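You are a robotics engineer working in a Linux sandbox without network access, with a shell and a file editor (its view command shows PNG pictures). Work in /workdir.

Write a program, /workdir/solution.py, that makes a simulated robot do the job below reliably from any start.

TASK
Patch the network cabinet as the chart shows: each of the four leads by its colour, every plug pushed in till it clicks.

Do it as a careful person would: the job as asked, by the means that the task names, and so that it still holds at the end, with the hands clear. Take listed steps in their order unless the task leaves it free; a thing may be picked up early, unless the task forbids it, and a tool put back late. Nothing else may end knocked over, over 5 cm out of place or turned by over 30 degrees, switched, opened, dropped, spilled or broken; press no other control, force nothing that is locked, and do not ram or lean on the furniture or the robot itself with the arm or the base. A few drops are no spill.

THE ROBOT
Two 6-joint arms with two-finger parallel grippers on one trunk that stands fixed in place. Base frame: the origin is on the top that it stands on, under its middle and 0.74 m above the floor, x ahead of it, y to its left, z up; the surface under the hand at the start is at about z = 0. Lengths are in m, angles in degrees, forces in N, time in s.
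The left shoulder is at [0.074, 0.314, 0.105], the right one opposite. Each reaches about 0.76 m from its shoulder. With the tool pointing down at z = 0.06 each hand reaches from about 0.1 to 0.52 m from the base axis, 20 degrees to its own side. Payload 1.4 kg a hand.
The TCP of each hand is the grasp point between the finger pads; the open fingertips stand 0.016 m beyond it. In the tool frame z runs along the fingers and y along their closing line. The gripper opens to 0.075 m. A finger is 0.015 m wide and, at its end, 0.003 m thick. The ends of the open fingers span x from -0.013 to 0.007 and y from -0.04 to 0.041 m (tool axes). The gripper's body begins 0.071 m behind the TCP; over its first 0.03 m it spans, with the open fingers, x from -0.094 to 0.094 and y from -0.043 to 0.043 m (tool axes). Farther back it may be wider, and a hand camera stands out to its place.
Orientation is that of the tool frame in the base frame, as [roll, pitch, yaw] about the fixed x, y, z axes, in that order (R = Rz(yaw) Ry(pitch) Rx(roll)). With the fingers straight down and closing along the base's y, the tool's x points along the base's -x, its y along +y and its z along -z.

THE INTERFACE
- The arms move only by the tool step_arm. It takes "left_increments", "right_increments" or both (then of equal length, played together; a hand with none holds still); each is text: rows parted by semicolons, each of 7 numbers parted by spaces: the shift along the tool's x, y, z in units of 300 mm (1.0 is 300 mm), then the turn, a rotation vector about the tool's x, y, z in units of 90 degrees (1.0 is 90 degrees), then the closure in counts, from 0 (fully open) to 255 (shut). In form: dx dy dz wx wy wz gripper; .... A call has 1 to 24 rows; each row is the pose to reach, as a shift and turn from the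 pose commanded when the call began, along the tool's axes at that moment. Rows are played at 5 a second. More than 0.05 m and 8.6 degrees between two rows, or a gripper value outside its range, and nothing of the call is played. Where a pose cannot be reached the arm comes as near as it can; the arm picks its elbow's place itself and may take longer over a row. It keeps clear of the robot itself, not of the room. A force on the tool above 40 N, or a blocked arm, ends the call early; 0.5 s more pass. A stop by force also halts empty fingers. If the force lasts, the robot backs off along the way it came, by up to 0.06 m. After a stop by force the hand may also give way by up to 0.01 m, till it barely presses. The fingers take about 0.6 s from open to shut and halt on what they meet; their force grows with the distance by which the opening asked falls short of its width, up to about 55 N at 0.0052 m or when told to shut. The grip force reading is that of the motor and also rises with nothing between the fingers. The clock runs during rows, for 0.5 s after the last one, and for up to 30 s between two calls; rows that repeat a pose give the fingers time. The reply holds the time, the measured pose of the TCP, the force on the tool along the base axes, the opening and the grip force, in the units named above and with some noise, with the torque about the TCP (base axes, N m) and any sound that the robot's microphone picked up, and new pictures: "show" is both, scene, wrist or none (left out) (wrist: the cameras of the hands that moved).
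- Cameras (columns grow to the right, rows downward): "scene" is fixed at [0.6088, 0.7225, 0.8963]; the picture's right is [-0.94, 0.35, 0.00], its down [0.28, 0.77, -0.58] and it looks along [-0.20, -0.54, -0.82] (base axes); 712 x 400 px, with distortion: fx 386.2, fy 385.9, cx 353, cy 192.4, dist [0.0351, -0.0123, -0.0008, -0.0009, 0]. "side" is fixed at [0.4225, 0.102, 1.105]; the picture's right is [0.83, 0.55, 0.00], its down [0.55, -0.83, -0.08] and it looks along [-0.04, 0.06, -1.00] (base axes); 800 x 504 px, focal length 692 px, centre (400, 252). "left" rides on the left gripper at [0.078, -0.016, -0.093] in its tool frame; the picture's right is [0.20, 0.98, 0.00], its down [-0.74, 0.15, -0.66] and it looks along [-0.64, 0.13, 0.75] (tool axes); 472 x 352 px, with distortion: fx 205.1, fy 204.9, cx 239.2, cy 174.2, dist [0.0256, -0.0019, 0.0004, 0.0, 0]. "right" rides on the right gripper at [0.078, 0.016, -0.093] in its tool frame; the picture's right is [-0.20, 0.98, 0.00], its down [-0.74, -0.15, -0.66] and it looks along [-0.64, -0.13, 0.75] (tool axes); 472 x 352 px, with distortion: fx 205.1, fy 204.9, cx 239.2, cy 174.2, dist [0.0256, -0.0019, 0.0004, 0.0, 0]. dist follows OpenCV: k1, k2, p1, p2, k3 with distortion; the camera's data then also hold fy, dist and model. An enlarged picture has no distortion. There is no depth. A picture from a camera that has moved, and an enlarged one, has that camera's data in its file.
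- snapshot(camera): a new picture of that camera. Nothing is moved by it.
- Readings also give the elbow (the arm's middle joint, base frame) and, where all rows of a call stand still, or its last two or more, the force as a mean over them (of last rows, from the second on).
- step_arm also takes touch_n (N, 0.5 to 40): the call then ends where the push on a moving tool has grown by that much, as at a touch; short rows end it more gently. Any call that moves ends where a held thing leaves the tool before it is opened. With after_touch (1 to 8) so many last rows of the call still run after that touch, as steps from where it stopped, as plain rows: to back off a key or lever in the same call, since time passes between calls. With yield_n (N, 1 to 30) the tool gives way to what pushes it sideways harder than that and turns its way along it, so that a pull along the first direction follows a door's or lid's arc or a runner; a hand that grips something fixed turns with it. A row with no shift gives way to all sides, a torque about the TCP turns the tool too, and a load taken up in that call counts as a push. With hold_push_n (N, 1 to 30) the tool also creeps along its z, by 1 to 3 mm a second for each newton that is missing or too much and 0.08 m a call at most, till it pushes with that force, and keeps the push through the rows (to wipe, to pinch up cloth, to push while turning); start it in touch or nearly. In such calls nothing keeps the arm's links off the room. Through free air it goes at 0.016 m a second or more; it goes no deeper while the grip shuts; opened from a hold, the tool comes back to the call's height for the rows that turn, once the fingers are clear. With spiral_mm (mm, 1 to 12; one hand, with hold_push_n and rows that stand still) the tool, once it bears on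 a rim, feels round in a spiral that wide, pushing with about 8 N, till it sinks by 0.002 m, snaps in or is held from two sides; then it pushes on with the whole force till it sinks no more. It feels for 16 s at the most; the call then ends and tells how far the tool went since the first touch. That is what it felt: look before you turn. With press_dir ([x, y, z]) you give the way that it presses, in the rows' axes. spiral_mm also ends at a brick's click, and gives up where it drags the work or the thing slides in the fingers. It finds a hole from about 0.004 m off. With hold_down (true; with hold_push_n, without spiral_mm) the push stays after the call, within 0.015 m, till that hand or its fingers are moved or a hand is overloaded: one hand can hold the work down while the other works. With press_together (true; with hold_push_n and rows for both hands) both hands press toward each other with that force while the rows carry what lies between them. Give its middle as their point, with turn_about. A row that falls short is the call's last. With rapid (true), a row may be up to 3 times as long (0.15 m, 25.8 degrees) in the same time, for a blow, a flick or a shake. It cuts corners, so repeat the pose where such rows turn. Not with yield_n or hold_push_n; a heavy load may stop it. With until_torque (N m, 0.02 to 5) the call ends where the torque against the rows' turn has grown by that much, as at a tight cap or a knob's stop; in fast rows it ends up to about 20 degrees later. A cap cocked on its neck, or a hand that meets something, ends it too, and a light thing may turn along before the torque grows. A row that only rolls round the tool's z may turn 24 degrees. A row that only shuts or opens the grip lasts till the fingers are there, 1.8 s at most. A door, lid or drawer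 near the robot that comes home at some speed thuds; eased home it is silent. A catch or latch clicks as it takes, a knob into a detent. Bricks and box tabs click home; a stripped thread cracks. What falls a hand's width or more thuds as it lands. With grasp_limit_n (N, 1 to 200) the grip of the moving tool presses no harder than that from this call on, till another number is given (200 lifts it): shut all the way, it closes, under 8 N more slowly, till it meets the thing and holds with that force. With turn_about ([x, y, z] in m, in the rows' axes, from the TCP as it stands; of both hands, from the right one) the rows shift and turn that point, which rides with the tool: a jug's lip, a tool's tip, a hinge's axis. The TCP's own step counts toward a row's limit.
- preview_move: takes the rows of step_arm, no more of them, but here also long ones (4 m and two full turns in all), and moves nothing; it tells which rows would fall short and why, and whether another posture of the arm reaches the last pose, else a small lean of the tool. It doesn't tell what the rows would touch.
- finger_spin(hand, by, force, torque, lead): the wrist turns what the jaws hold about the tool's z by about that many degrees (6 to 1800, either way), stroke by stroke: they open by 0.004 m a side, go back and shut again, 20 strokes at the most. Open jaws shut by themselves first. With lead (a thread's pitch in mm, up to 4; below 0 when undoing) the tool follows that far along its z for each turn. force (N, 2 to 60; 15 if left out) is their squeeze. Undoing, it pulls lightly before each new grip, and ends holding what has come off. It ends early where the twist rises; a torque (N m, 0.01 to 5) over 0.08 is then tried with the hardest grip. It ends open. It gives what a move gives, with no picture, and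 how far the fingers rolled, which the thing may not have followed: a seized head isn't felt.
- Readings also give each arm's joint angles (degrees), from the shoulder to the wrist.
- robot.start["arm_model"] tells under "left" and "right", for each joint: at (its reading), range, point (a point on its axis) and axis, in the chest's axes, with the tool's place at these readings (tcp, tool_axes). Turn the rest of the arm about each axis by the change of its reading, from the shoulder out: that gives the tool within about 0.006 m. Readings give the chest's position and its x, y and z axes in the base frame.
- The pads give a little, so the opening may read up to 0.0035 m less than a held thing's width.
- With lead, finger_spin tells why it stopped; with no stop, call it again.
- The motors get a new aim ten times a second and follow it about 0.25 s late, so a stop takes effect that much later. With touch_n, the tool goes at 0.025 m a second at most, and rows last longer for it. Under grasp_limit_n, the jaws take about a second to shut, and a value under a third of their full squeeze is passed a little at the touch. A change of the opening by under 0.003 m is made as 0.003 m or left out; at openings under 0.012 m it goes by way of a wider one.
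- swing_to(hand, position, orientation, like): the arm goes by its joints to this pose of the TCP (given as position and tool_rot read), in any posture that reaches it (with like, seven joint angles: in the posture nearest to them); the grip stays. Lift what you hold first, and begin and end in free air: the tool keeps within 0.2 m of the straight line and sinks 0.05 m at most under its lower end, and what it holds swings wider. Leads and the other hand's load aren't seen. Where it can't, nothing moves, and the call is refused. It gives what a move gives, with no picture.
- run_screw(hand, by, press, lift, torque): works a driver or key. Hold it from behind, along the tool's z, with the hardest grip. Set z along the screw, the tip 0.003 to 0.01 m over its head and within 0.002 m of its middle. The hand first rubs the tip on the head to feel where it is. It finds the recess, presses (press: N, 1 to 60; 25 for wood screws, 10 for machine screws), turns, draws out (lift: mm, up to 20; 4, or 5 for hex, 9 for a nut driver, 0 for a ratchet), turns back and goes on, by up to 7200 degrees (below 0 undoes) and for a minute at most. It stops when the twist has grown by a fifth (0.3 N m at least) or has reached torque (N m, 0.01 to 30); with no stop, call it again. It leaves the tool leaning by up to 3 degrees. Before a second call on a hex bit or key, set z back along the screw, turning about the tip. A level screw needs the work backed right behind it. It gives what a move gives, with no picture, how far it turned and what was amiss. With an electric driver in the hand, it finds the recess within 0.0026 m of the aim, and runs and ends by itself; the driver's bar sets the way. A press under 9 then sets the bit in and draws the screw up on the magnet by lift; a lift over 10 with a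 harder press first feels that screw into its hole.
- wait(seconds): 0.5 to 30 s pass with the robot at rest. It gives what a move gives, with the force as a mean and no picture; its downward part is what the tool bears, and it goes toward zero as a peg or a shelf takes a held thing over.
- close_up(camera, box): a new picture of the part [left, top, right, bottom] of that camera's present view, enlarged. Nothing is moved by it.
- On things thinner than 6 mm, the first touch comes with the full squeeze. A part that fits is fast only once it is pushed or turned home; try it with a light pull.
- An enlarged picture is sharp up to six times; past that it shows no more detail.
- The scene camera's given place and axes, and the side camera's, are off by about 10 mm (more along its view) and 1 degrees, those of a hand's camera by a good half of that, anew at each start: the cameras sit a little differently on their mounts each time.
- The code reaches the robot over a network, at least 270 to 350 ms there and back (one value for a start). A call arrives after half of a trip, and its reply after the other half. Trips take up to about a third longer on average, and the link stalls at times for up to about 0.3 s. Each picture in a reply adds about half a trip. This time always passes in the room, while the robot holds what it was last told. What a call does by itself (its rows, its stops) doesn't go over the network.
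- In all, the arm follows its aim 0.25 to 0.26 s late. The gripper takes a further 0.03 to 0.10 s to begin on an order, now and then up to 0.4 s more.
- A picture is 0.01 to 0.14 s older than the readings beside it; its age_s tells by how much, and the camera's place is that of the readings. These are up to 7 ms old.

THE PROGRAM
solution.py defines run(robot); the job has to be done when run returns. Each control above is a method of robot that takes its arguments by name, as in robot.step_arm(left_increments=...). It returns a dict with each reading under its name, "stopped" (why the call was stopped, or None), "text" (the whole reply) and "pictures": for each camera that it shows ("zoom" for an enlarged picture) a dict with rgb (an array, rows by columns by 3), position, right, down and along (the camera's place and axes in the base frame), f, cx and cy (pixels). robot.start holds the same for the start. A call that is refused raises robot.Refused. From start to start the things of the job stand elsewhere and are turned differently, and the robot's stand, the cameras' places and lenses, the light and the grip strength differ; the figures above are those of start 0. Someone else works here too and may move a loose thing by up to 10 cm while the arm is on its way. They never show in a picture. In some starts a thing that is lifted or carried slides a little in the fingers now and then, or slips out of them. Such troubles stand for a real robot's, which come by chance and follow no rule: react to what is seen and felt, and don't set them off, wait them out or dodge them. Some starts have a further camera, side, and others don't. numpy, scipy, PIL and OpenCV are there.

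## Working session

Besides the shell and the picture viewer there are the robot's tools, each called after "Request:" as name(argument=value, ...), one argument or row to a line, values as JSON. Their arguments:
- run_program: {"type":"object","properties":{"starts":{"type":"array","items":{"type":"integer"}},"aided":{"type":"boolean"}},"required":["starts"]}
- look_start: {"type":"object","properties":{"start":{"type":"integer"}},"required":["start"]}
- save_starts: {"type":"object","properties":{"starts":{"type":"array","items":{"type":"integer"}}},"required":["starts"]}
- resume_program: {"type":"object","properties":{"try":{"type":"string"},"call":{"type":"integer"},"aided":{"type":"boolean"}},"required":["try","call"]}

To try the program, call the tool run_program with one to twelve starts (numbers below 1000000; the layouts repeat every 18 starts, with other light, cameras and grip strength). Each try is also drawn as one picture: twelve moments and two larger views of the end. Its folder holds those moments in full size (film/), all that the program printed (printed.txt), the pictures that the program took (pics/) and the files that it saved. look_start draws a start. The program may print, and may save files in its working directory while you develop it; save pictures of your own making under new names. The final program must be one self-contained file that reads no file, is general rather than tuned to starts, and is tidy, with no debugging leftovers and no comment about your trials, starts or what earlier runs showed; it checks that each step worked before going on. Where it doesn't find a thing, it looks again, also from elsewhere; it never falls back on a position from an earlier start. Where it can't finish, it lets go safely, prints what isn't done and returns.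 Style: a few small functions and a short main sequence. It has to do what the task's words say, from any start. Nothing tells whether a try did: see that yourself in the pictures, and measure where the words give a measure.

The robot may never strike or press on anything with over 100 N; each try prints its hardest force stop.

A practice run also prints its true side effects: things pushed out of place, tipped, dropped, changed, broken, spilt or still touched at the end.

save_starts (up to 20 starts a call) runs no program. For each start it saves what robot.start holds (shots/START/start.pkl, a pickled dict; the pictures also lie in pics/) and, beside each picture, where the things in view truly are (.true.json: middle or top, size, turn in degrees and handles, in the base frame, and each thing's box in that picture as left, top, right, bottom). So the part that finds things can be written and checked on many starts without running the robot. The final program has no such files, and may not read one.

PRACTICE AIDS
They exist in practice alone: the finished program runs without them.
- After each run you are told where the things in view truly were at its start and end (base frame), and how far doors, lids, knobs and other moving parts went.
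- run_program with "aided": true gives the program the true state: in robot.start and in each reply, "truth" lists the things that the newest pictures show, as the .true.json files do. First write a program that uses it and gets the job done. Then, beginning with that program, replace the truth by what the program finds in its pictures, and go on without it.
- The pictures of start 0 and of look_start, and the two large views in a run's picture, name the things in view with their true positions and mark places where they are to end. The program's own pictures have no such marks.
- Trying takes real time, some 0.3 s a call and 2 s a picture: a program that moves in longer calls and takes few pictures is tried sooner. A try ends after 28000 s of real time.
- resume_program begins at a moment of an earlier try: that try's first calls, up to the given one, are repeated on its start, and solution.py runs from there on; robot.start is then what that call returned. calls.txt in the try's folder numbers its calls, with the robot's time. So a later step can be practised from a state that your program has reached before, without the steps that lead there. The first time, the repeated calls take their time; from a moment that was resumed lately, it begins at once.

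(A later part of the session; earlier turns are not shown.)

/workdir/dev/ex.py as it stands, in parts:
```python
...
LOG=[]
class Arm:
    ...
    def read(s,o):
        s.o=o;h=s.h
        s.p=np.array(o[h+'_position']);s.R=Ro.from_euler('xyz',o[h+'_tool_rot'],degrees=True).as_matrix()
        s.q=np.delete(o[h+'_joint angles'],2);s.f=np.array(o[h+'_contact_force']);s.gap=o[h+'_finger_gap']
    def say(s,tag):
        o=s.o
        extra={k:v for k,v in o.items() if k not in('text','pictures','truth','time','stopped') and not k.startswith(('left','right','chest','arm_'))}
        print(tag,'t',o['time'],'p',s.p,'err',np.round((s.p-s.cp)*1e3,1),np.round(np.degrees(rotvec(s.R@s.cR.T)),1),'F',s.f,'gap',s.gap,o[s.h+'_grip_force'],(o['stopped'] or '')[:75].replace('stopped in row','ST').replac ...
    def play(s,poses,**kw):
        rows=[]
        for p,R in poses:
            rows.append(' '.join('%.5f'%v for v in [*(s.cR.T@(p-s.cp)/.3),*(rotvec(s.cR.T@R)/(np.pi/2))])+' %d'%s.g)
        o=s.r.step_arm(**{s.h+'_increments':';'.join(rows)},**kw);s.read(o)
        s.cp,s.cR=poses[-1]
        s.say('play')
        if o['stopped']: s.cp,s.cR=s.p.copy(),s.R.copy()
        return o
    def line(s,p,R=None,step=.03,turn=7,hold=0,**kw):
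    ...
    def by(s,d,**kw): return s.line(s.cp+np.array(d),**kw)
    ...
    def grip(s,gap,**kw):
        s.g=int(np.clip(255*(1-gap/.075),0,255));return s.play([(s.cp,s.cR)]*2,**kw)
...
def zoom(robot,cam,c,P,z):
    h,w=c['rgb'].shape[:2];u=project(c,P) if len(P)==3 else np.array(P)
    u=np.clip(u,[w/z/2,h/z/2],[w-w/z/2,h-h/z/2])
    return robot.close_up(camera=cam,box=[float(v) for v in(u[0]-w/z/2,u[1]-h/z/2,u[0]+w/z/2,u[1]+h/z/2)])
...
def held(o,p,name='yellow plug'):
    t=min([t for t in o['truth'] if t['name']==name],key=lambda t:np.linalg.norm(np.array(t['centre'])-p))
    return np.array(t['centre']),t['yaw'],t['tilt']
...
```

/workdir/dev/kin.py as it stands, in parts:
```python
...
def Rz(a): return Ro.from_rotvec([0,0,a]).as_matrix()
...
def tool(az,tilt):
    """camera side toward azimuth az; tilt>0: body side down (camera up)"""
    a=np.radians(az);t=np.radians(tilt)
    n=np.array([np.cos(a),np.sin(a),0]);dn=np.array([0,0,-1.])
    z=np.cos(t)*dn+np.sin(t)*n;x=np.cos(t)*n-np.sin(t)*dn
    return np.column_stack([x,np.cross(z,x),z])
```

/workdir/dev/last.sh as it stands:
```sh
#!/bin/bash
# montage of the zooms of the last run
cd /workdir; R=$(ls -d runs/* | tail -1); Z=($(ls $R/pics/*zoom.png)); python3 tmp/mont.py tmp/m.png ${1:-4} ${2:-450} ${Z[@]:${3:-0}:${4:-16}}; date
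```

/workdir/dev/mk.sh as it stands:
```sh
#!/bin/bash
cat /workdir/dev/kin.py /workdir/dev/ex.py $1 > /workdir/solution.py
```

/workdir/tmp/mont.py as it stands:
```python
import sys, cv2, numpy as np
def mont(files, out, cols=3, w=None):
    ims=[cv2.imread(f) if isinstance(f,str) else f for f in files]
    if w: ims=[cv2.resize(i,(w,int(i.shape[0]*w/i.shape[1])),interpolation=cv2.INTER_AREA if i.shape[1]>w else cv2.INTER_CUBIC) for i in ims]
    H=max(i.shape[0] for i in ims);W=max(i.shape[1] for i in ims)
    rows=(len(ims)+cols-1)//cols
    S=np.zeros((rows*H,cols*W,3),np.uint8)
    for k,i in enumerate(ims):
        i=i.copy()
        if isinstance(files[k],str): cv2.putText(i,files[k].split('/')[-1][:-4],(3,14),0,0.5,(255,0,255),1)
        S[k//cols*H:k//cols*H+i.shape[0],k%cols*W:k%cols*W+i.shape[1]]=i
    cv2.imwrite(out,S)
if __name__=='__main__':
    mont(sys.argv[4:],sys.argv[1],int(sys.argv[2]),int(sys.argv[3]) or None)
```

```bash
cd /workdir; dev/last.sh 3 500; head -11 runs/007*/printed.txt
```

```text
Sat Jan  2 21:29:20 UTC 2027
play t 1.7 p [0.3085 0.3119 0.0352] err [-0.2  0.9 -0.8] [-0.2  0.3  0.5] F [ 2.6 -0.4  0.2] gap 0.037 0.0  
play t 3.8 p [0.3074 0.3106 0.0154] err [-1.3 -0.4 19.4] [-0.1  0.2  0.3] F [2.  0.7 3.5] gap 0.037 0.0 ST 2 (left hand):  changed by as much as w 
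play t 5.0 p [0.308  0.311  0.0156] err [ 0.6  0.4 -0.8] [-0.  -0.   0.1] F [-0.4  0.  -0.1] gap 0.037 0.0  
play t 8.4 p [0.308  0.311  0.0157] err [ 0.6  0.4 -0.7] [-0.  -0.  -0.2] F [-0.3  0.   0.8] gap 0.0143 5.5  
play t 9.9 p [0.3081 0.3107 0.0844] err [ 0.7  0.1 -2. ] [ 0.  -0.  -0.3] F [-0.9  1.2 -2.3] gap 0.0143 6.1  
play t 12.2 p [0.383  0.176  0.0883] err [ 1.   0.6 -1.2] [ 0.6  0.2 -0.2] F [2.8 0.1 1.3] gap 0.0143 5.6  
play t 13.8 p [0.3827 0.1761 0.059 ] err [0.7 0.7 0.5] [ 0.5  0.1 -0.1] F [0.8 0.4 1.1] gap 0.0143 6.2  
    before plug in cab [-101.8    9.9   48. ] -135.0 46 in tool [ 4.   0.8 11.5]
play t 15.9 p [0.3786 0.178  0.0612] err [ 1.9 -1.5  1. ] [-0.4 -0.5 -0.3] F [ 0.4 -1.5 -2.5] gap 0.0143 5.8  
play t 17.0 p [0.3792 0.1789 0.0631] err [ 4.2 -3.   3.3] [-0.7 -1.1 -0.4] F [-3.6 -0.4 -1.6] gap 0.0143 5.7  
    2 plug in cab [-100.4    5.7   53. ] -135.0 47 in tool [ 2.9 -0.1 11.1]
```

View /workdir/tmp/m.png

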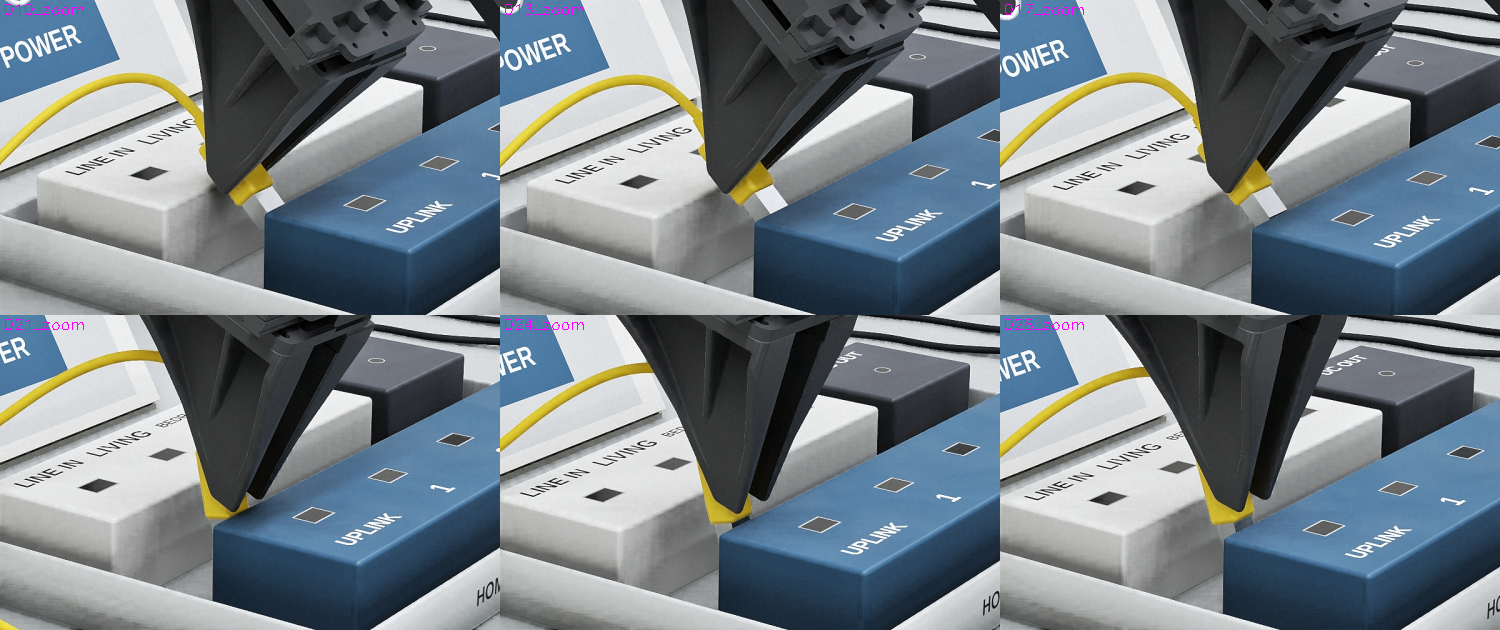

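```bash
cd /workdir; python3 - <<'E'
s=open('dev/ex.py').read()
s=s.replace("        s.say('play')\n","        s.say('play');LOG.append((s.cp,s.cR,{k:v for k,v in o.items() if k not in('pictures','text')},kw));pickle.dump(LOG,open('log.pkl','wb'))\n")
open('dev/ex.py','w').write(s)
E
cat > dev/e6.py <<'E'
def run(robot):
    side=robot.snapshot(camera='side')['pictures']['side']
    A=Arm(robot,'left');A.g=255
    C=Rz(np.radians(-135));O=np.array([.308,.108,0])
    cab=lambda u,v,z:O+C@np.array([u,v,z])*1e-3
    def look(tag,z=6):
        o=zoom(robot,'side',side,A.p+[0,0,-.02],z)
        c,y,t=held(o,A.p)
        print('   ',tag,'plug in cab',np.round(C.T@(c-O)*1e3,1),y,t,'in tool',np.round(A.R.T@(c-A.p)*1e3,1))
        return c,t
    A.by(C@[0,.012,.035])
    A.cp,A.cR=A.p.copy(),A.R.copy()
    A.grip(0,grasp_limit_n=50)
    A.line(A.cp+C@[-.011,.04,0],tool(-225,-34))
    for k in range(2):
        c,t=look('hover');o=A.by(cab(-111,45.5,42+25.5+5)-c,show='wrist')
    look('hover')
    zoom(robot,'left',o['pictures']['left'],A.p+[0,0,-.025],3)
    A.by([0,0,-.008],step=.002);look('down8')
    A.by([0,0,-.006],step=.002);look('down14')
    A.by([0,0,-.006],step=.002);look('down20')
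    o=A.play([(A.cp,A.cR)]*10,hold_push_n=15,press_dir=[float(v) for v in A.cR.T@[0,0,-1]],show='wrist');look('push')
    zoom(robot,'left',o['pictures']['left'],A.p+[0,0,-.02],3)
E
dev/mk.sh dev/e6.py
```

```text
(no output)
```

Request:
resume_program(
  try="runs/007_start13",
  call=22,
  aided=true,
)

```text
start 13: the program ran to its end; ended at 52 s after 19 calls; force stops 0; side effects: net yellow lead b is still touched; net yellow lead is still touched; picture: runs/008_start13/film.png
truly, at the start (base frame, m): yellow lead middle [0.411, 0.289, 0.005]; yellow plug middle [0.32, 0.359, 0.006], turned -116.0 degrees; yellow plug middle [0.307, 0.312, 0.006], turned -121.0 degrees; green lead middle [0.404, 0.336, 0.003]; green plug middle [0.403, 0.444, 0.006], turned -164.0 degrees; green plug middle [0.36, 0.438, 0.006], turned -170.0 degrees; red lead middle [0.123, -0.012, 0.003]; red plug middle [0.085, 0.091, 0.006], turned -148.0 degrees; red plug middle [0.048, 0.068, 0.006], turned -148.0 degrees; black lead middle [0.194, -0.198, 0.003]; black plug middle [0.122, -0.117, 0.006], turned -127.0 degrees; black plug middle [0.096, -0.152, 0.006], turned -127.0 degrees; network cabinet middle [0.308, 0.108, 0.021], turned -135.0 degrees; patch chart middle [0.577, 0.011, 0.133], turned -136.0 degrees
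truly, at the end (base frame, m): yellow lead middle [0.458, 0.19, 0.045]; yellow plug middle [0.37, 0.304, 0.009], turned -135.0 degrees; yellow plug middle [0.418, 0.154, 0.068], turned -135.0 degrees; green lead middle [0.404, 0.336, 0.003]; green plug middle [0.403, 0.444, 0.006], turned -164.0 degrees; green plug middle [0.36, 0.438, 0.006], turned -170.0 degrees; red lead middle [0.123, -0.012, 0.003]; red plug middle [0.085, 0.091, 0.006], turned -148.0 degrees; red plug middle [0.048, 0.068, 0.006], turned -148.0 degrees; black lead middle [0.194, -0.198, 0.003]; black plug middle [0.122, -0.117, 0.006], turned -127.0 degrees; black plug middle [0.096, -0.152, 0.006], turned -127.0 degrees; network cabinet middle [0.308, 0.108, 0.021], turned -135.0 degrees; patch chart middle [0.577, 0.011, 0.133], turned -136.0 degrees
play t 32.9 p [0.3731 0.1839 0.0997] err [-5.   4.2 -1.7] [1.2 1.3 0.2] F [-2.9  2.1 -1.6] gap 0.0143 4.9  
play t 34.2 p [0.3726 0.1842 0.0998] err [-0.5  0.3  0.1] [ 0.1  0.3 -0. ] F [-2.   1.1 -1.5] gap 0.0135 55.2  
play t 35.8 p [0.41   0.166  0.0989] err [ 0.8  2.6 -0.8] [0.9 0.7 0.1] F [ 3.7 -0.4  0. ] gap 0.0135 55.0  
    hover plug in cab [-113.1   43.8   88. ] -135.0 1 in tool [-4.8 -0.1 16.1]
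play t 37.4 p [0.4095 0.1629 0.085 ] err [0.7 2.2 0.8] [0.6 0.4 0. ] F [1.8 0.1 1.3] gap 0.0135 54.6  
    hover plug in cab [-112.4   44.5   74. ] -135.0 1 in tool [-3.7  1.8 15.6]
play t 39.3 p [0.4081 0.1608 0.0829] err [-0.4  1.8  0.2] [ 0.6  0.6 -0.1] F [-0.2  0.3  1.3] gap 0.0135 55.2  
    hover plug in cab [-110.3   45.3   73. ] -135.0 1 in tool [-4.5  2.2 14.7]
play t 42.5 p [0.407  0.1607 0.0773] err [-1.5  1.7  2.6] [ 0.5  0.5 -0.1] F [-1.7  2.9 10. ] gap 0.0135 54.0  
    down8 plug in cab [-109.6   44.5   68. ] -135.0 1 in tool [-4.8  2.4 14.3]
play t 44.9 p [0.407  0.1614 0.0756] err [-1.5  2.4  6.9] [ 0.   0.3 -0. ] F [-6.2  3.5 20.6] gap 0.0135 54.7  
    down14 plug in cab [-109.6   44.5   68. ] -135.0 1 in tool [-6.   1.9 13.2]
play t 47.2 p [0.4062 0.1611 0.0717] err [-2.3  2.1  9. ] [0.  0.5 0.1] F [-7.8  6.6 25.6] gap 0.0135 54.5  
    down20 plug in cab [-109.6   44.5   68. ] -135.0 1 in tool [-8.5  2.6 10.1]
play t 50.7 p [0.407  0.1609 0.0763] err [-1.5  1.9 13.6] [0.  0.4 0.2] F [-5.4  3.1 15.7] gap 0.0135 55.6  
    push plug in cab [-110.3   45.3   68. ] -135.0 1 in tool [-5.9  2.9 13.9]
```

```bash
cd /workdir; dev/last.sh 3 500
```

```text
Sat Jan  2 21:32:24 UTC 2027
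```

View /workdir/tmp/m.png

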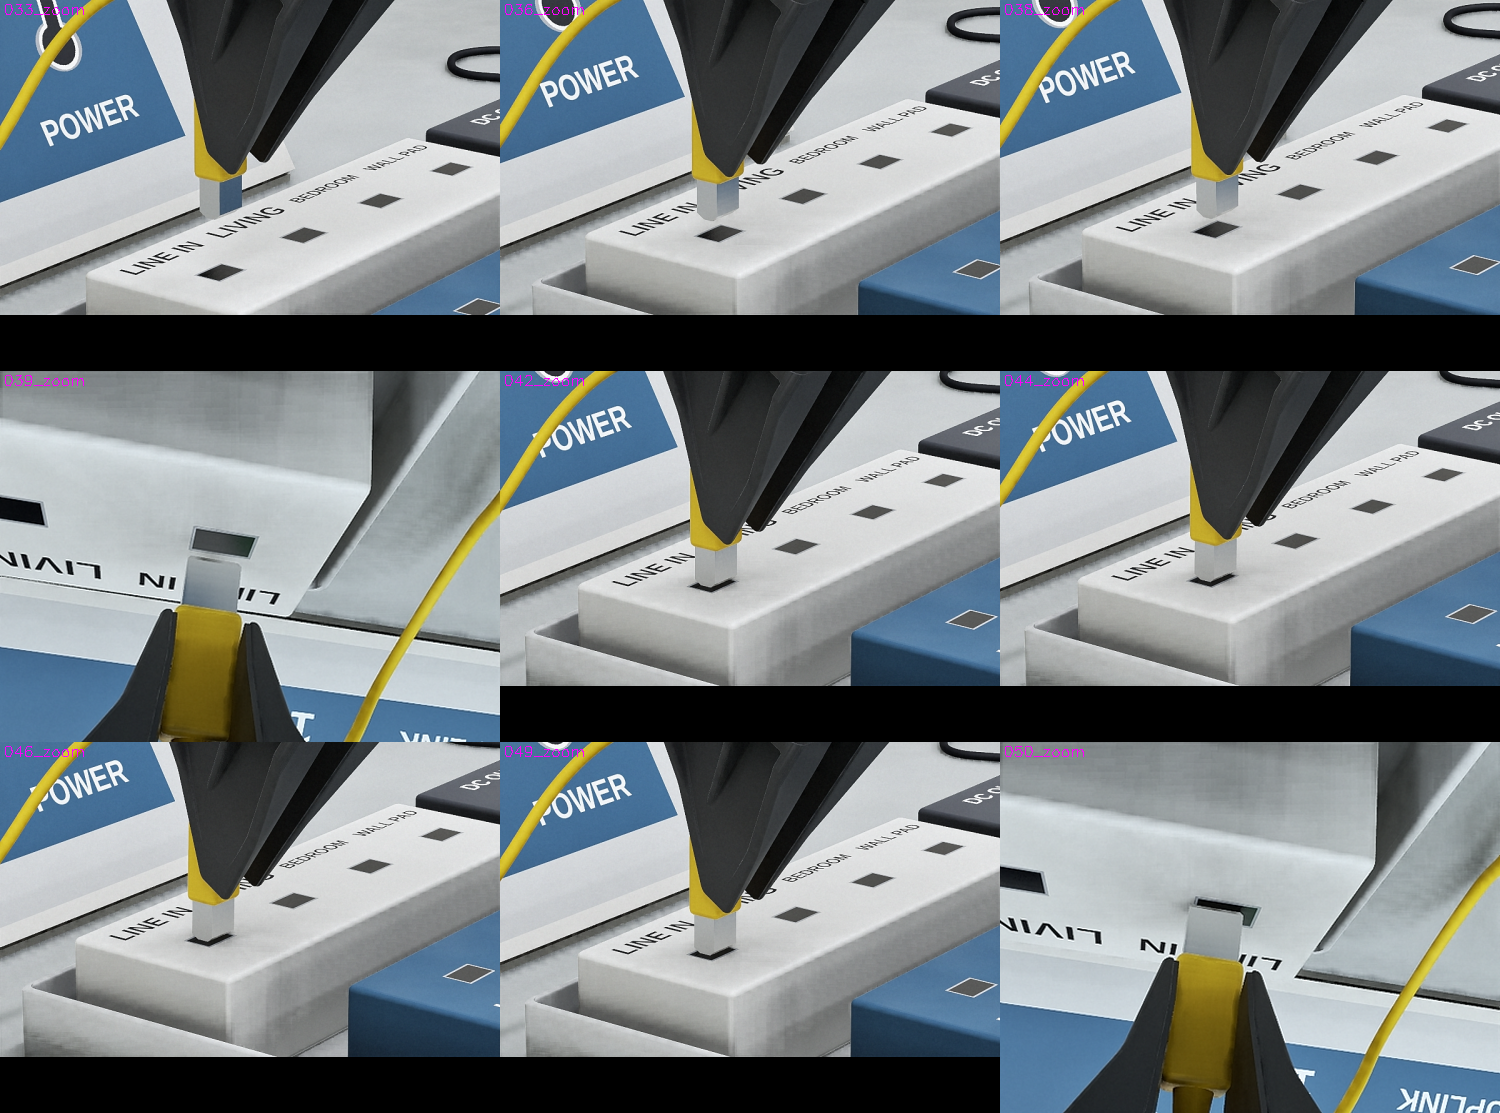

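```bash
cd /workdir; tail -22 runs/008*/calls.txt | tr '\n' ';'; cat > dev/e7.py <<'E'
def run(robot):
    side=robot.snapshot(camera='side')['pictures']['side']
    A=Arm(robot,'left');A.g=255
    C=Rz(np.radians(-135));O=np.array([.308,.108,0])
    cab=lambda u,v,z:O+C@np.array([u,v,z])*1e-3
    def look(tag,z=6):
        o=zoom(robot,'side',side,A.p+[0,0,-.02],z)
        c,y,t=held(o,A.p)
        print('   ',tag,'plug in cab',np.round(C.T@(c-O)*1e3,1),y,t,'in tool',np.round(A.R.T@(c-A.p)*1e3,1))
        return c,t
    o=A.play([(A.cp,A.cR)]*10,hold_push_n=25,spiral_mm=4,press_dir=[float(v) for v in A.cR.T@[0,0,-1]],show='wrist');look('push')
    zoom(robot,'left',o['pictures']['left'],A.p+[0,0,-.02],3)
E
dev/mk.sh dev/e7.py
```

```text
20 28.3 s close_up;21 29.7 s step_arm;22 30.8 s step_arm;23 31.1 s snapshot;24 32.9 s step_arm;25 34.2 s step_arm;26 35.8 s step_arm;27 36.1 s close_up;28 37.4 s step_arm;29 38.0 s close_up;30 39.3 s step_arm;31 39.9 s close_up;32 40.4 s close_up;33 42.5 s step_arm;34 43.1 s close_up;35 44.9 s step_arm;36 45.3 s close_up;37 47.2 s step_arm;38 47.5 s close_up;39 50.7 s step_arm;40 51.2 s close_up;41 51.8 s close_up;
```

Request:
resume_program(
  try="runs/008_start13",
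  call=31,
  aided=true,
)

```text
start 13: the program ran to its end; ended at 60 s after 4 calls; force stops 0; side effects: net yellow lead b is still touched; net yellow lead is still touched; picture: runs/009_start13/film.png
truly, at the start (base frame, m): yellow lead middle [0.411, 0.289, 0.005]; yellow plug middle [0.32, 0.359, 0.006], turned -116.0 degrees; yellow plug middle [0.307, 0.312, 0.006], turned -121.0 degrees; green lead middle [0.404, 0.336, 0.003]; green plug middle [0.403, 0.444, 0.006], turned -164.0 degrees; green plug middle [0.36, 0.438, 0.006], turned -170.0 degrees; red lead middle [0.123, -0.012, 0.003]; red plug middle [0.085, 0.091, 0.006], turned -148.0 degrees; red plug middle [0.048, 0.068, 0.006], turned -148.0 degrees; black lead middle [0.194, -0.198, 0.003]; black plug middle [0.122, -0.117, 0.006], turned -127.0 degrees; black plug middle [0.096, -0.152, 0.006], turned -127.0 degrees; network cabinet middle [0.308, 0.108, 0.021], turned -135.0 degrees; patch chart middle [0.577, 0.011, 0.133], turned -136.0 degrees
truly, at the end (base frame, m): yellow lead middle [0.46, 0.191, 0.044]; yellow plug middle [0.37, 0.304, 0.009], turned -135.0 degrees; yellow plug middle [0.42, 0.154, 0.066], turned -134.0 degrees; green lead middle [0.404, 0.336, 0.003]; green plug middle [0.403, 0.444, 0.006], turned -164.0 degrees; green plug middle [0.36, 0.438, 0.006], turned -170.0 degrees; red lead middle [0.123, -0.012, 0.003]; red plug middle [0.085, 0.091, 0.006], turned -148.0 degrees; red plug middle [0.048, 0.068, 0.006], turned -148.0 degrees; black lead middle [0.194, -0.198, 0.003]; black plug middle [0.122, -0.117, 0.006], turned -127.0 degrees; black plug middle [0.096, -0.152, 0.006], turned -127.0 degrees; network cabinet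 middle [0.308, 0.108, 0.021], turned -135.0 degrees; patch chart middle [0.577, 0.011, 0.133], turned -136.0 degrees
play t 58.3 p [0.4097 0.1605 0.076 ] err [ 1.6 -0.3 -7.1] [-0.1  0.8  1.5] F [-1.6  4.1 10.1] gap 0.0135 55.3  {'the left tool went since the first touch': [0.0003, 0.0, 0.0]}
    push plug in cab [-111.7   46.7   66. ] -134.0 1 in tool [-4.7  2.5 14.8]
```

```bash
cd /workdir; dev/last.sh 3 500
```

```text
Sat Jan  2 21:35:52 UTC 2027
```

View /workdir/tmp/m.png

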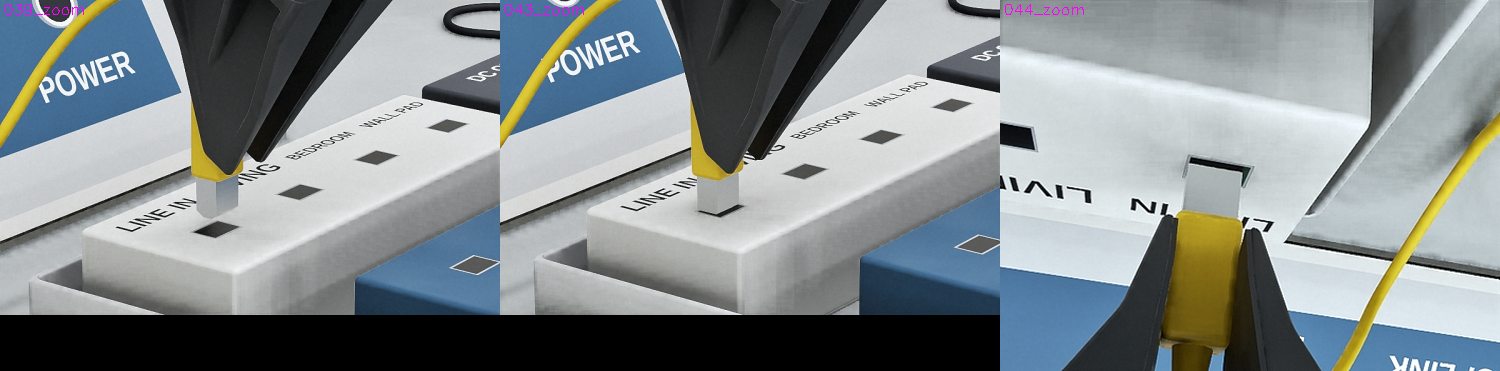

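```bash
cd /workdir; cat > dev/e7.py <<'E'
def run(robot):
    side=robot.snapshot(camera='side')['pictures']['side']
    A=Arm(robot,'left');A.g=255
    C=Rz(np.radians(-135));O=np.array([.308,.108,0])
    cab=lambda u,v,z:O+C@np.array([u,v,z])*1e-3
    def look(tag,z=6):
        o=zoom(robot,'side',side,A.p+[0,0,-.02],z)
        c,y,t=held(o,A.p)
        print('   ',tag,'plug in cab',np.round(C.T@(c-O)*1e3,1),y,t,'in tool',np.round(A.R.T@(c-A.p)*1e3,1))
        return c,t
    A.by(C@[0,-.002,0],step=.002);look('shift')
    for k in range(5):
        o=A.by([0,0,-.004],step=.002);look('down')
    o=A.play([(A.cp,A.cR)]*10,hold_push_n=28,press_dir=[float(v) for v in A.cR.T@[0,0,-1]],show='wrist');look('push')
    zoom(robot,'left',o['pictures']['left'],A.p+[0,0,-.02],3)
E
dev/mk.sh dev/e7.py
```

```text
(no output)
```

Request:
resume_program(
  try="runs/009_start13",
  call=33,
  aided=true,
)

```text
start 13: the program ran to its end; ended at 76 s after 16 calls; force stops 2, the hardest at 42 N; side effects: net yellow lead b is still touched; net yellow lead is still touched; picture: runs/010_start13/film.png
truly, at the start (base frame, m): yellow lead middle [0.411, 0.289, 0.005]; yellow plug middle [0.32, 0.359, 0.006], turned -116.0 degrees; yellow plug middle [0.307, 0.312, 0.006], turned -121.0 degrees; green lead middle [0.404, 0.336, 0.003]; green plug middle [0.403, 0.444, 0.006], turned -164.0 degrees; green plug middle [0.36, 0.438, 0.006], turned -170.0 degrees; red lead middle [0.123, -0.012, 0.003]; red plug middle [0.085, 0.091, 0.006], turned -148.0 degrees; red plug middle [0.048, 0.068, 0.006], turned -148.0 degrees; black lead middle [0.194, -0.198, 0.003]; black plug middle [0.122, -0.117, 0.006], turned -127.0 degrees; black plug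 middle [0.096, -0.152, 0.006], turned -127.0 degrees; network cabinet middle [0.308, 0.108, 0.021], turned -135.0 degrees; patch chart middle [0.577, 0.011, 0.133], turned -136.0 degrees
truly, at the end (base frame, m): yellow lead middle [0.461, 0.193, 0.039]; yellow plug middle [0.37, 0.304, 0.009], turned -135.0 degrees; yellow plug middle [0.419, 0.156, 0.055], turned -134.0 degrees; green lead middle [0.404, 0.336, 0.003]; green plug middle [0.403, 0.444, 0.006], turned -164.0 degrees; green plug middle [0.36, 0.438, 0.006], turned -170.0 degrees; red lead middle [0.123, -0.012, 0.003]; red plug middle [0.085, 0.091, 0.006], turned -148.0 degrees; red plug middle [0.048, 0.068, 0.006], turned -148.0 degrees; black lead middle [0.194, -0.198, 0.003]; black plug middle [0.122, -0.117, 0.006], turned -127.0 degrees; black plug middle [0.096, -0.152, 0.006], turned -127.0 degrees; network cabinet middle [0.308, 0.108, 0.021], turned -135.0 degrees; patch chart middle [0.577, 0.011, 0.133], turned -136.0 degrees
play t 60.4 p [0.4098 0.1609 0.076 ] err [ 1.5 -1.  -0.1] [ 0.1 -0.2 -0.6] F [-0.8  1.8  8.9] gap 0.0135 55.3  
    shift plug in cab [-111.7   46.7   66. ] -134.0 1 in tool [-4.8  2.3 15. ]
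play t 62.5 p [0.4097 0.1611 0.075 ] err [ 1.4 -0.8  2.9] [-0.3 -0.2 -0.6] F [-4.3  3.6 17.6] gap 0.0135 55.1  
    down plug in cab [-111.7   46.7   66. ] -134.0 0 in tool [-5.5  2.2 14.2]
play t 64.5 p [0.4091 0.1614 0.0734] err [ 0.8 -0.5  5.3] [-0.4 -0.4 -0.6] F [-8.5  5.9 22.3] gap 0.0135 55.0  
    down plug in cab [-111.7   46.7   66. ] -134.0 0 in tool [-6.8  2.4 13.3]
play t 66.6 p [0.4089 0.1615 0.0703] err [ 0.6 -0.4  6.2] [-0.7 -0.3 -0.6] F [-8.8  5.2 23.9] gap 0.0135 55.4  
    down plug in cab [-111.   46.   66.] -134.0 0 in tool [-8.1  1.8 10.4]
play t 68.7 p [0.4082 0.1614 0.0688] err [-0.1 -0.5  8.7] [-0.7 -0.4 -0.7] F [-13.3   9.7  32.9] gap 0.0135 55.2  
    down plug in cab [-111.   46.   66.] -134.0 1 in tool [-9.2  2.3  9.4]
play t 70.8 p [0.4086 0.1616 0.0742] err [ 0.3 -0.3 18.1] [-1.  -1.1 -0.6] F [-6.1  3.5 16.1] gap 0.0135 54.4 ST 3 (left hand):  passed its limit at 42  
    down plug in cab [-111.   46.   66.] -134.0 1 in tool [-5.9  1.9 13.9]
play t 74.8 p [0.4086 0.1628 0.0643] err [ 0.   1.2 -9.9] [-0.1  0.2  0.2] F [-1.8  0.4  4. ] gap 0.0135 54.9 ST 10 (left hand):  passed its limit at 40 {'heard': 'snap'}
    push plug in cab [-112.4   44.5   55. ] -134.0 0 in tool [-4.9  2.5 14.5]
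```

```bash
cd /workdir; dev/last.sh 4 400 1
```

```text
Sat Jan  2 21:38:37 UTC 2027
```

View /workdir/tmp/m.png

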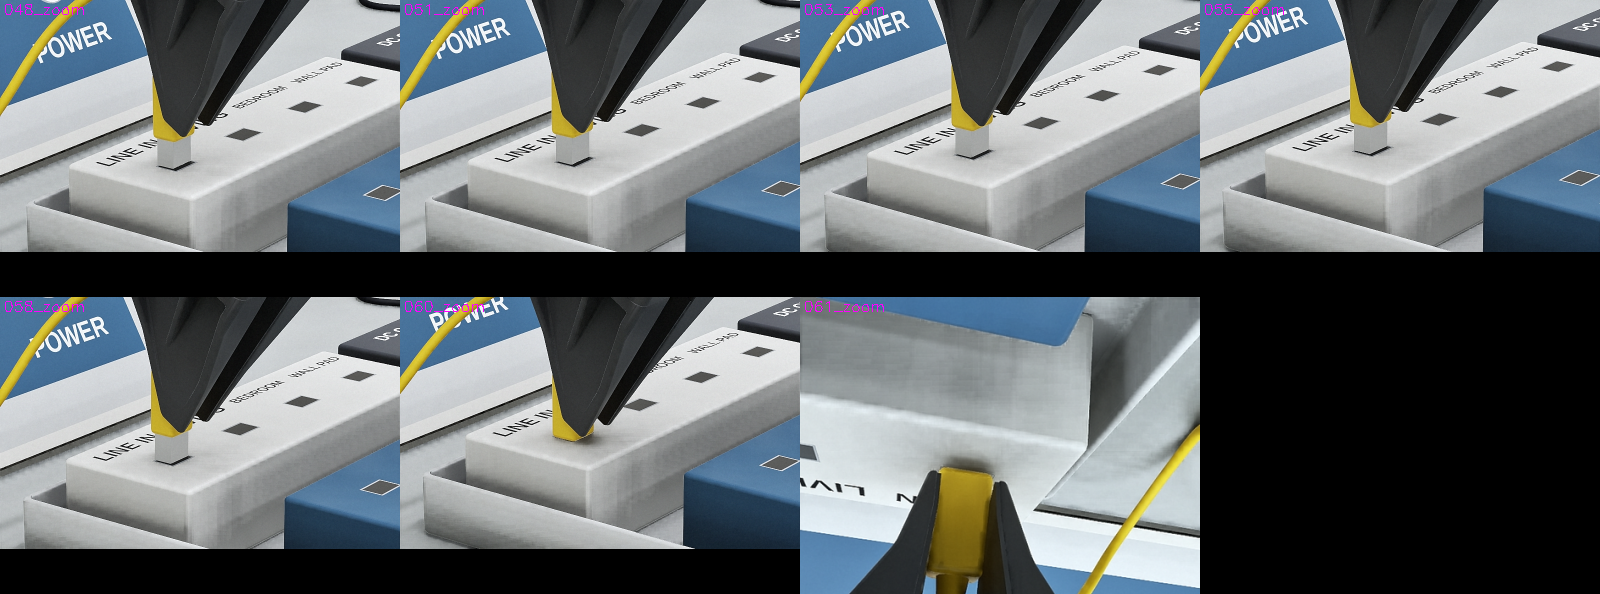

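```bash
cd /workdir; ls; ls dev tmp runs; cat dev/kin.py; cat dev/ex.py; cat dev/mk.sh; cat dev/vis0.py
```

```text
dev
pics
runs
shots
solution.py
start0
tmp
dev:
e1.py
e2.py
e3.py
e4.py
e5.py
e6.py
e7.py
ex.py
kin.py
last.sh
mk.sh
vis0.py

runs:
002_start0
003_start13
004_start13
005_start13
006_start13
007_start13
008_start13
009_start13
010_start13

tmp:
feas.py
kin0.py
m.png
m2.png
mont.py
pnp.py
r1.py
r_014_left.png
r_016_zoom.png
r_017_left.png
r_019_left.png
r_022_left.png
r_024_left.png
r_027_left.png
r_029_left.png
r_032_left.png
sheet.py
sheet0.png
sheet1.png
sheet2.png
sheet2.py
import numpy as np
from scipy.spatial.transform import Rotation as Ro
BASE={'left':np.array([0.06,0.3,0.105]),'right':np.array([0.06,-0.3,0.105])}
LO=np.array([-148,-88,2,-88,2,-118.]);HI=np.array([173,118,175,88,178,118.])
def Rx(a): return Ro.from_rotvec([a,0,0]).as_matrix()
def Ry(a): return Ro.from_rotvec([0,a,0]).as_matrix()
def Rz(a): return Ro.from_rotvec([0,0,a]).as_matrix()
T0=np.array([[0,0,1.],[0,1,0],[-1,0,0]])
def fk(h,q,links=False):
    s=1 if h=='right' else -1
    q=np.radians(q)
    R=Rz(s*q[0]);p=BASE[h]+R@[0.02,0,0];P=[p]
    R=R@Ry(q[1]);p=p+R@[0,0,0.264];P.append(p)
    R=R@Ry(q[2]-np.pi/2);p=p+R@[0.245,0,0.06];P.append(p)
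    R=R@Ry(q[3]);p=p+R@[0.074,0,0];P.append(p)
    R=R@Rz(-s*(q[4]-np.pi/2))@Rx(s*q[5]);p=p+R@[0.1663,0,-0.044]
    return (p,R@T0,P) if links else (p,R@T0)
def ik(h,p,R):
    s=1 if h=='right' else -1
    W=p-0.044*R[:,0]-0.1663*R[:,2]-BASE[h]
    a=np.arctan2(W[1],W[0])
    z=Rz(-a)@R[:,2]
    pitch=np.arctan2(-z[2],z[0]); 
    if pitch<-np.pi/2: pitch+=2*np.pi
    yaw=np.arcsin(np.clip(z[1],-1,1))
    r=np.hypot(W[0],W[1])-0.02-0.074*np.cos(pitch);hh=W[2]+0.074*np.sin(pitch)
    d=np.hypot(r,hh);L1=0.264;L2=np.hypot(.245,.06)
    c=(d*d-L1*L1-L2*L2)/(2*L1*L2)
    if abs(c)>1: return None
    e=np.arccos(c)
    q2=np.arctan2(r,hh)-np.arctan2(L2*np.sin(e),L1+L2*np.cos(e))
    q3=e+np.arctan2(.06,.245)
    q4=pitch-q2-(q3-np.pi/2)
    M=(Rz(a)@Ry(pitch)@Rz(yaw)).T@R@T0.T
    q6=np.arctan2(M[2,1],M[1,1])
    return np.degrees([s*a,q2,q3,q4,np.pi/2-s*yaw,s*q6])
def margin(h,p,R):
    q=ik(h,p,R)
    return -99 if q is None else min((q-LO).min(),(HI-q).min())
def tool(az,tilt):
    """camera side toward azimuth az; tilt>0: body side down (camera up)"""
    a=np.radians(az);t=np.radians(tilt)
    n=np.array([np.cos(a),np.sin(a),0]);dn=np.array([0,0,-1.])
    z=np.cos(t)*dn+np.sin(t)*n;x=np.cos(t)*n-np.sin(t)*dn
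    return np.column_stack([x,np.cross(z,x),z])
import pickle, time, json
def unit(v): return np.asarray(v,float)/np.linalg.norm(v)
def rotvec(R): return Ro.from_matrix(R).as_rotvec()
def rot(v): return Ro.from_rotvec(v).as_matrix()
LOG=[]
class Arm:
    def __init__(s,robot,h,cmd=None):
        s.r=robot;s.h=h;s.read(robot.start);s.cp,s.cR=s.p.copy(),s.R.copy();s.g=0
    def read(s,o):
        s.o=o;h=s.h
        s.p=np.array(o[h+'_position']);s.R=Ro.from_euler('xyz',o[h+'_tool_rot'],degrees=True).as_matrix()
        s.q=np.delete(o[h+'_joint angles'],2);s.f=np.array(o[h+'_contact_force']);s.gap=o[h+'_finger_gap']
    def say(s,tag):
        o=s.o
        extra={k:v for k,v in o.items() if k not in('text','pictures','truth','time','stopped') and not k.startswith(('left','right','chest','arm_'))}
        print(tag,'t',o['time'],'p',s.p,'err',np.round((s.p-s.cp)*1e3,1),np.round(np.degrees(rotvec(s.R@s.cR.T)),1),'F',s.f,'gap',s.gap,o[s.h+'_grip_force'],(o['stopped'] or '')[:75].replace('stopped in row','ST').replace('the force on the tool',''),{k:v for k,v in extra.items() if not k.startswith('stop')} or '')
    def play(s,poses,**kw):
        rows=[]
        for p,R in poses:
            rows.append(' '.join('%.5f'%v for v in [*(s.cR.T@(p-s.cp)/.3),*(rotvec(s.cR.T@R)/(np.pi/2))])+' %d'%s.g)
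        o=s.r.step_arm(**{s.h+'_increments':';'.join(rows)},**kw);s.read(o)
        s.cp,s.cR=poses[-1]
        s.say('play');LOG.append((s.cp,s.cR,{k:v for k,v in o.items() if k not in('pictures','text')},kw));pickle.dump(LOG,open('log.pkl','wb'))
        if o['stopped']: s.cp,s.cR=s.p.copy(),s.R.copy()
        return o
    def line(s,p,R=None,step=.03,turn=7,hold=0,**kw):
        R=s.cR if R is None else R;p=np.array(p,float)
        w=rotvec(s.cR.T@R);n=int(max(np.linalg.norm(p-s.cp)/step,np.degrees(np.linalg.norm(w))/turn))+1
        P=[(s.cp+(p-s.cp)*k/n,s.cR@rot(w*k/n)) for k in range(1,n+1)]
        P+=[P[-1]]*hold
        for i in range(0,len(P),24):
            o=s.play(P[i:i+24],**kw)
            if o['stopped']: break
        return o
    def by(s,d,**kw): return s.line(s.cp+np.array(d),**kw)
    def swing(s,p,R):
        o=s.r.swing_to(hand=s.h,position=[float(v) for v in p],orientation=[float(v) for v in Ro.from_matrix(R).as_euler('xyz',degrees=True)])
        s.read(o);s.cp,s.cR=np.array(p,float),R;s.say('swing')
    def grip(s,gap,**kw):
        s.g=int(np.clip(255*(1-gap/.075),0,255));return s.play([(s.cp,s.cR)]*2,**kw)
def project(c,P):
    d=np.asarray(P,float)-c['position']
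    return np.stack([c['cx']+c['f']*(d@c['right'])/(d@c['along']),c['cy']+c['f']*(d@c['down'])/(d@c['along'])],-1)
def zoom(robot,cam,c,P,z):
    h,w=c['rgb'].shape[:2];u=project(c,P) if len(P)==3 else np.array(P)
    u=np.clip(u,[w/z/2,h/z/2],[w-w/z/2,h-h/z/2])
    return robot.close_up(camera=cam,box=[float(v) for v in(u[0]-w/z/2,u[1]-h/z/2,u[0]+w/z/2,u[1]+h/z/2)])
np.set_printoptions(suppress=True,linewidth=250)
def held(o,p,name='yellow plug'):
    t=min([t for t in o['truth'] if t['name']==name],key=lambda t:np.linalg.norm(np.array(t['centre'])-p))
    return np.array(t['centre']),t['yaw'],t['tilt']
def reach(A,p,R,n=2,gain=.9,**kw):
    for k in range(n):
        o=A.line(A.cp+gain*(p-A.p),rot(gain*rotvec(R@A.R.T))@A.cR,step=.003,**kw)
    return o
#!/bin/bash
cat /workdir/dev/kin.py /workdir/dev/ex.py $1 > /workdir/solution.py
import json, cv2, numpy as np
def load(path):
    c=json.load(open(path.replace('.png','')+'.json'))
    for k in('position','right','down','along','dist'):
        if k in c: c[k]=np.array(c[k],float)
    c['rgb']=cv2.imread(path.replace('.png','')+'.png')[:,:,::-1].copy()
    return c
def proj(c,P):
    d=np.asarray(P,float)-c['position'];z=d@c['along']
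    x,y=d@c['right']/z,d@c['down']/z
    if 'dist' in c:
        k1,k2,p1,p2,k3=c['dist'];r=x*x+y*y;g=1+r*(k1+r*(k2+r*k3))
        x,y=x*g+2*p1*x*y+p2*(r+2*x*x),y*g+p1*(r+2*y*y)+2*p2*x*y
    return np.stack([c['cx']+c['f']*x,c['cy']+c.get('fy',c['f'])*y],-1)
def rect(c,o,u,v,U,V,res):
    a=np.arange(U[0],U[1],res)+res/2;b=np.arange(V[1],V[0],-res)-res/2
    P=np.array(o)+a[None,:,None]*u+b[:,None,None]*v
    m=proj(c,P).astype(np.float32)-.5
    return cv2.remap(c['rgb'],m[...,0],m[...,1],cv2.INTER_CUBIC)
```

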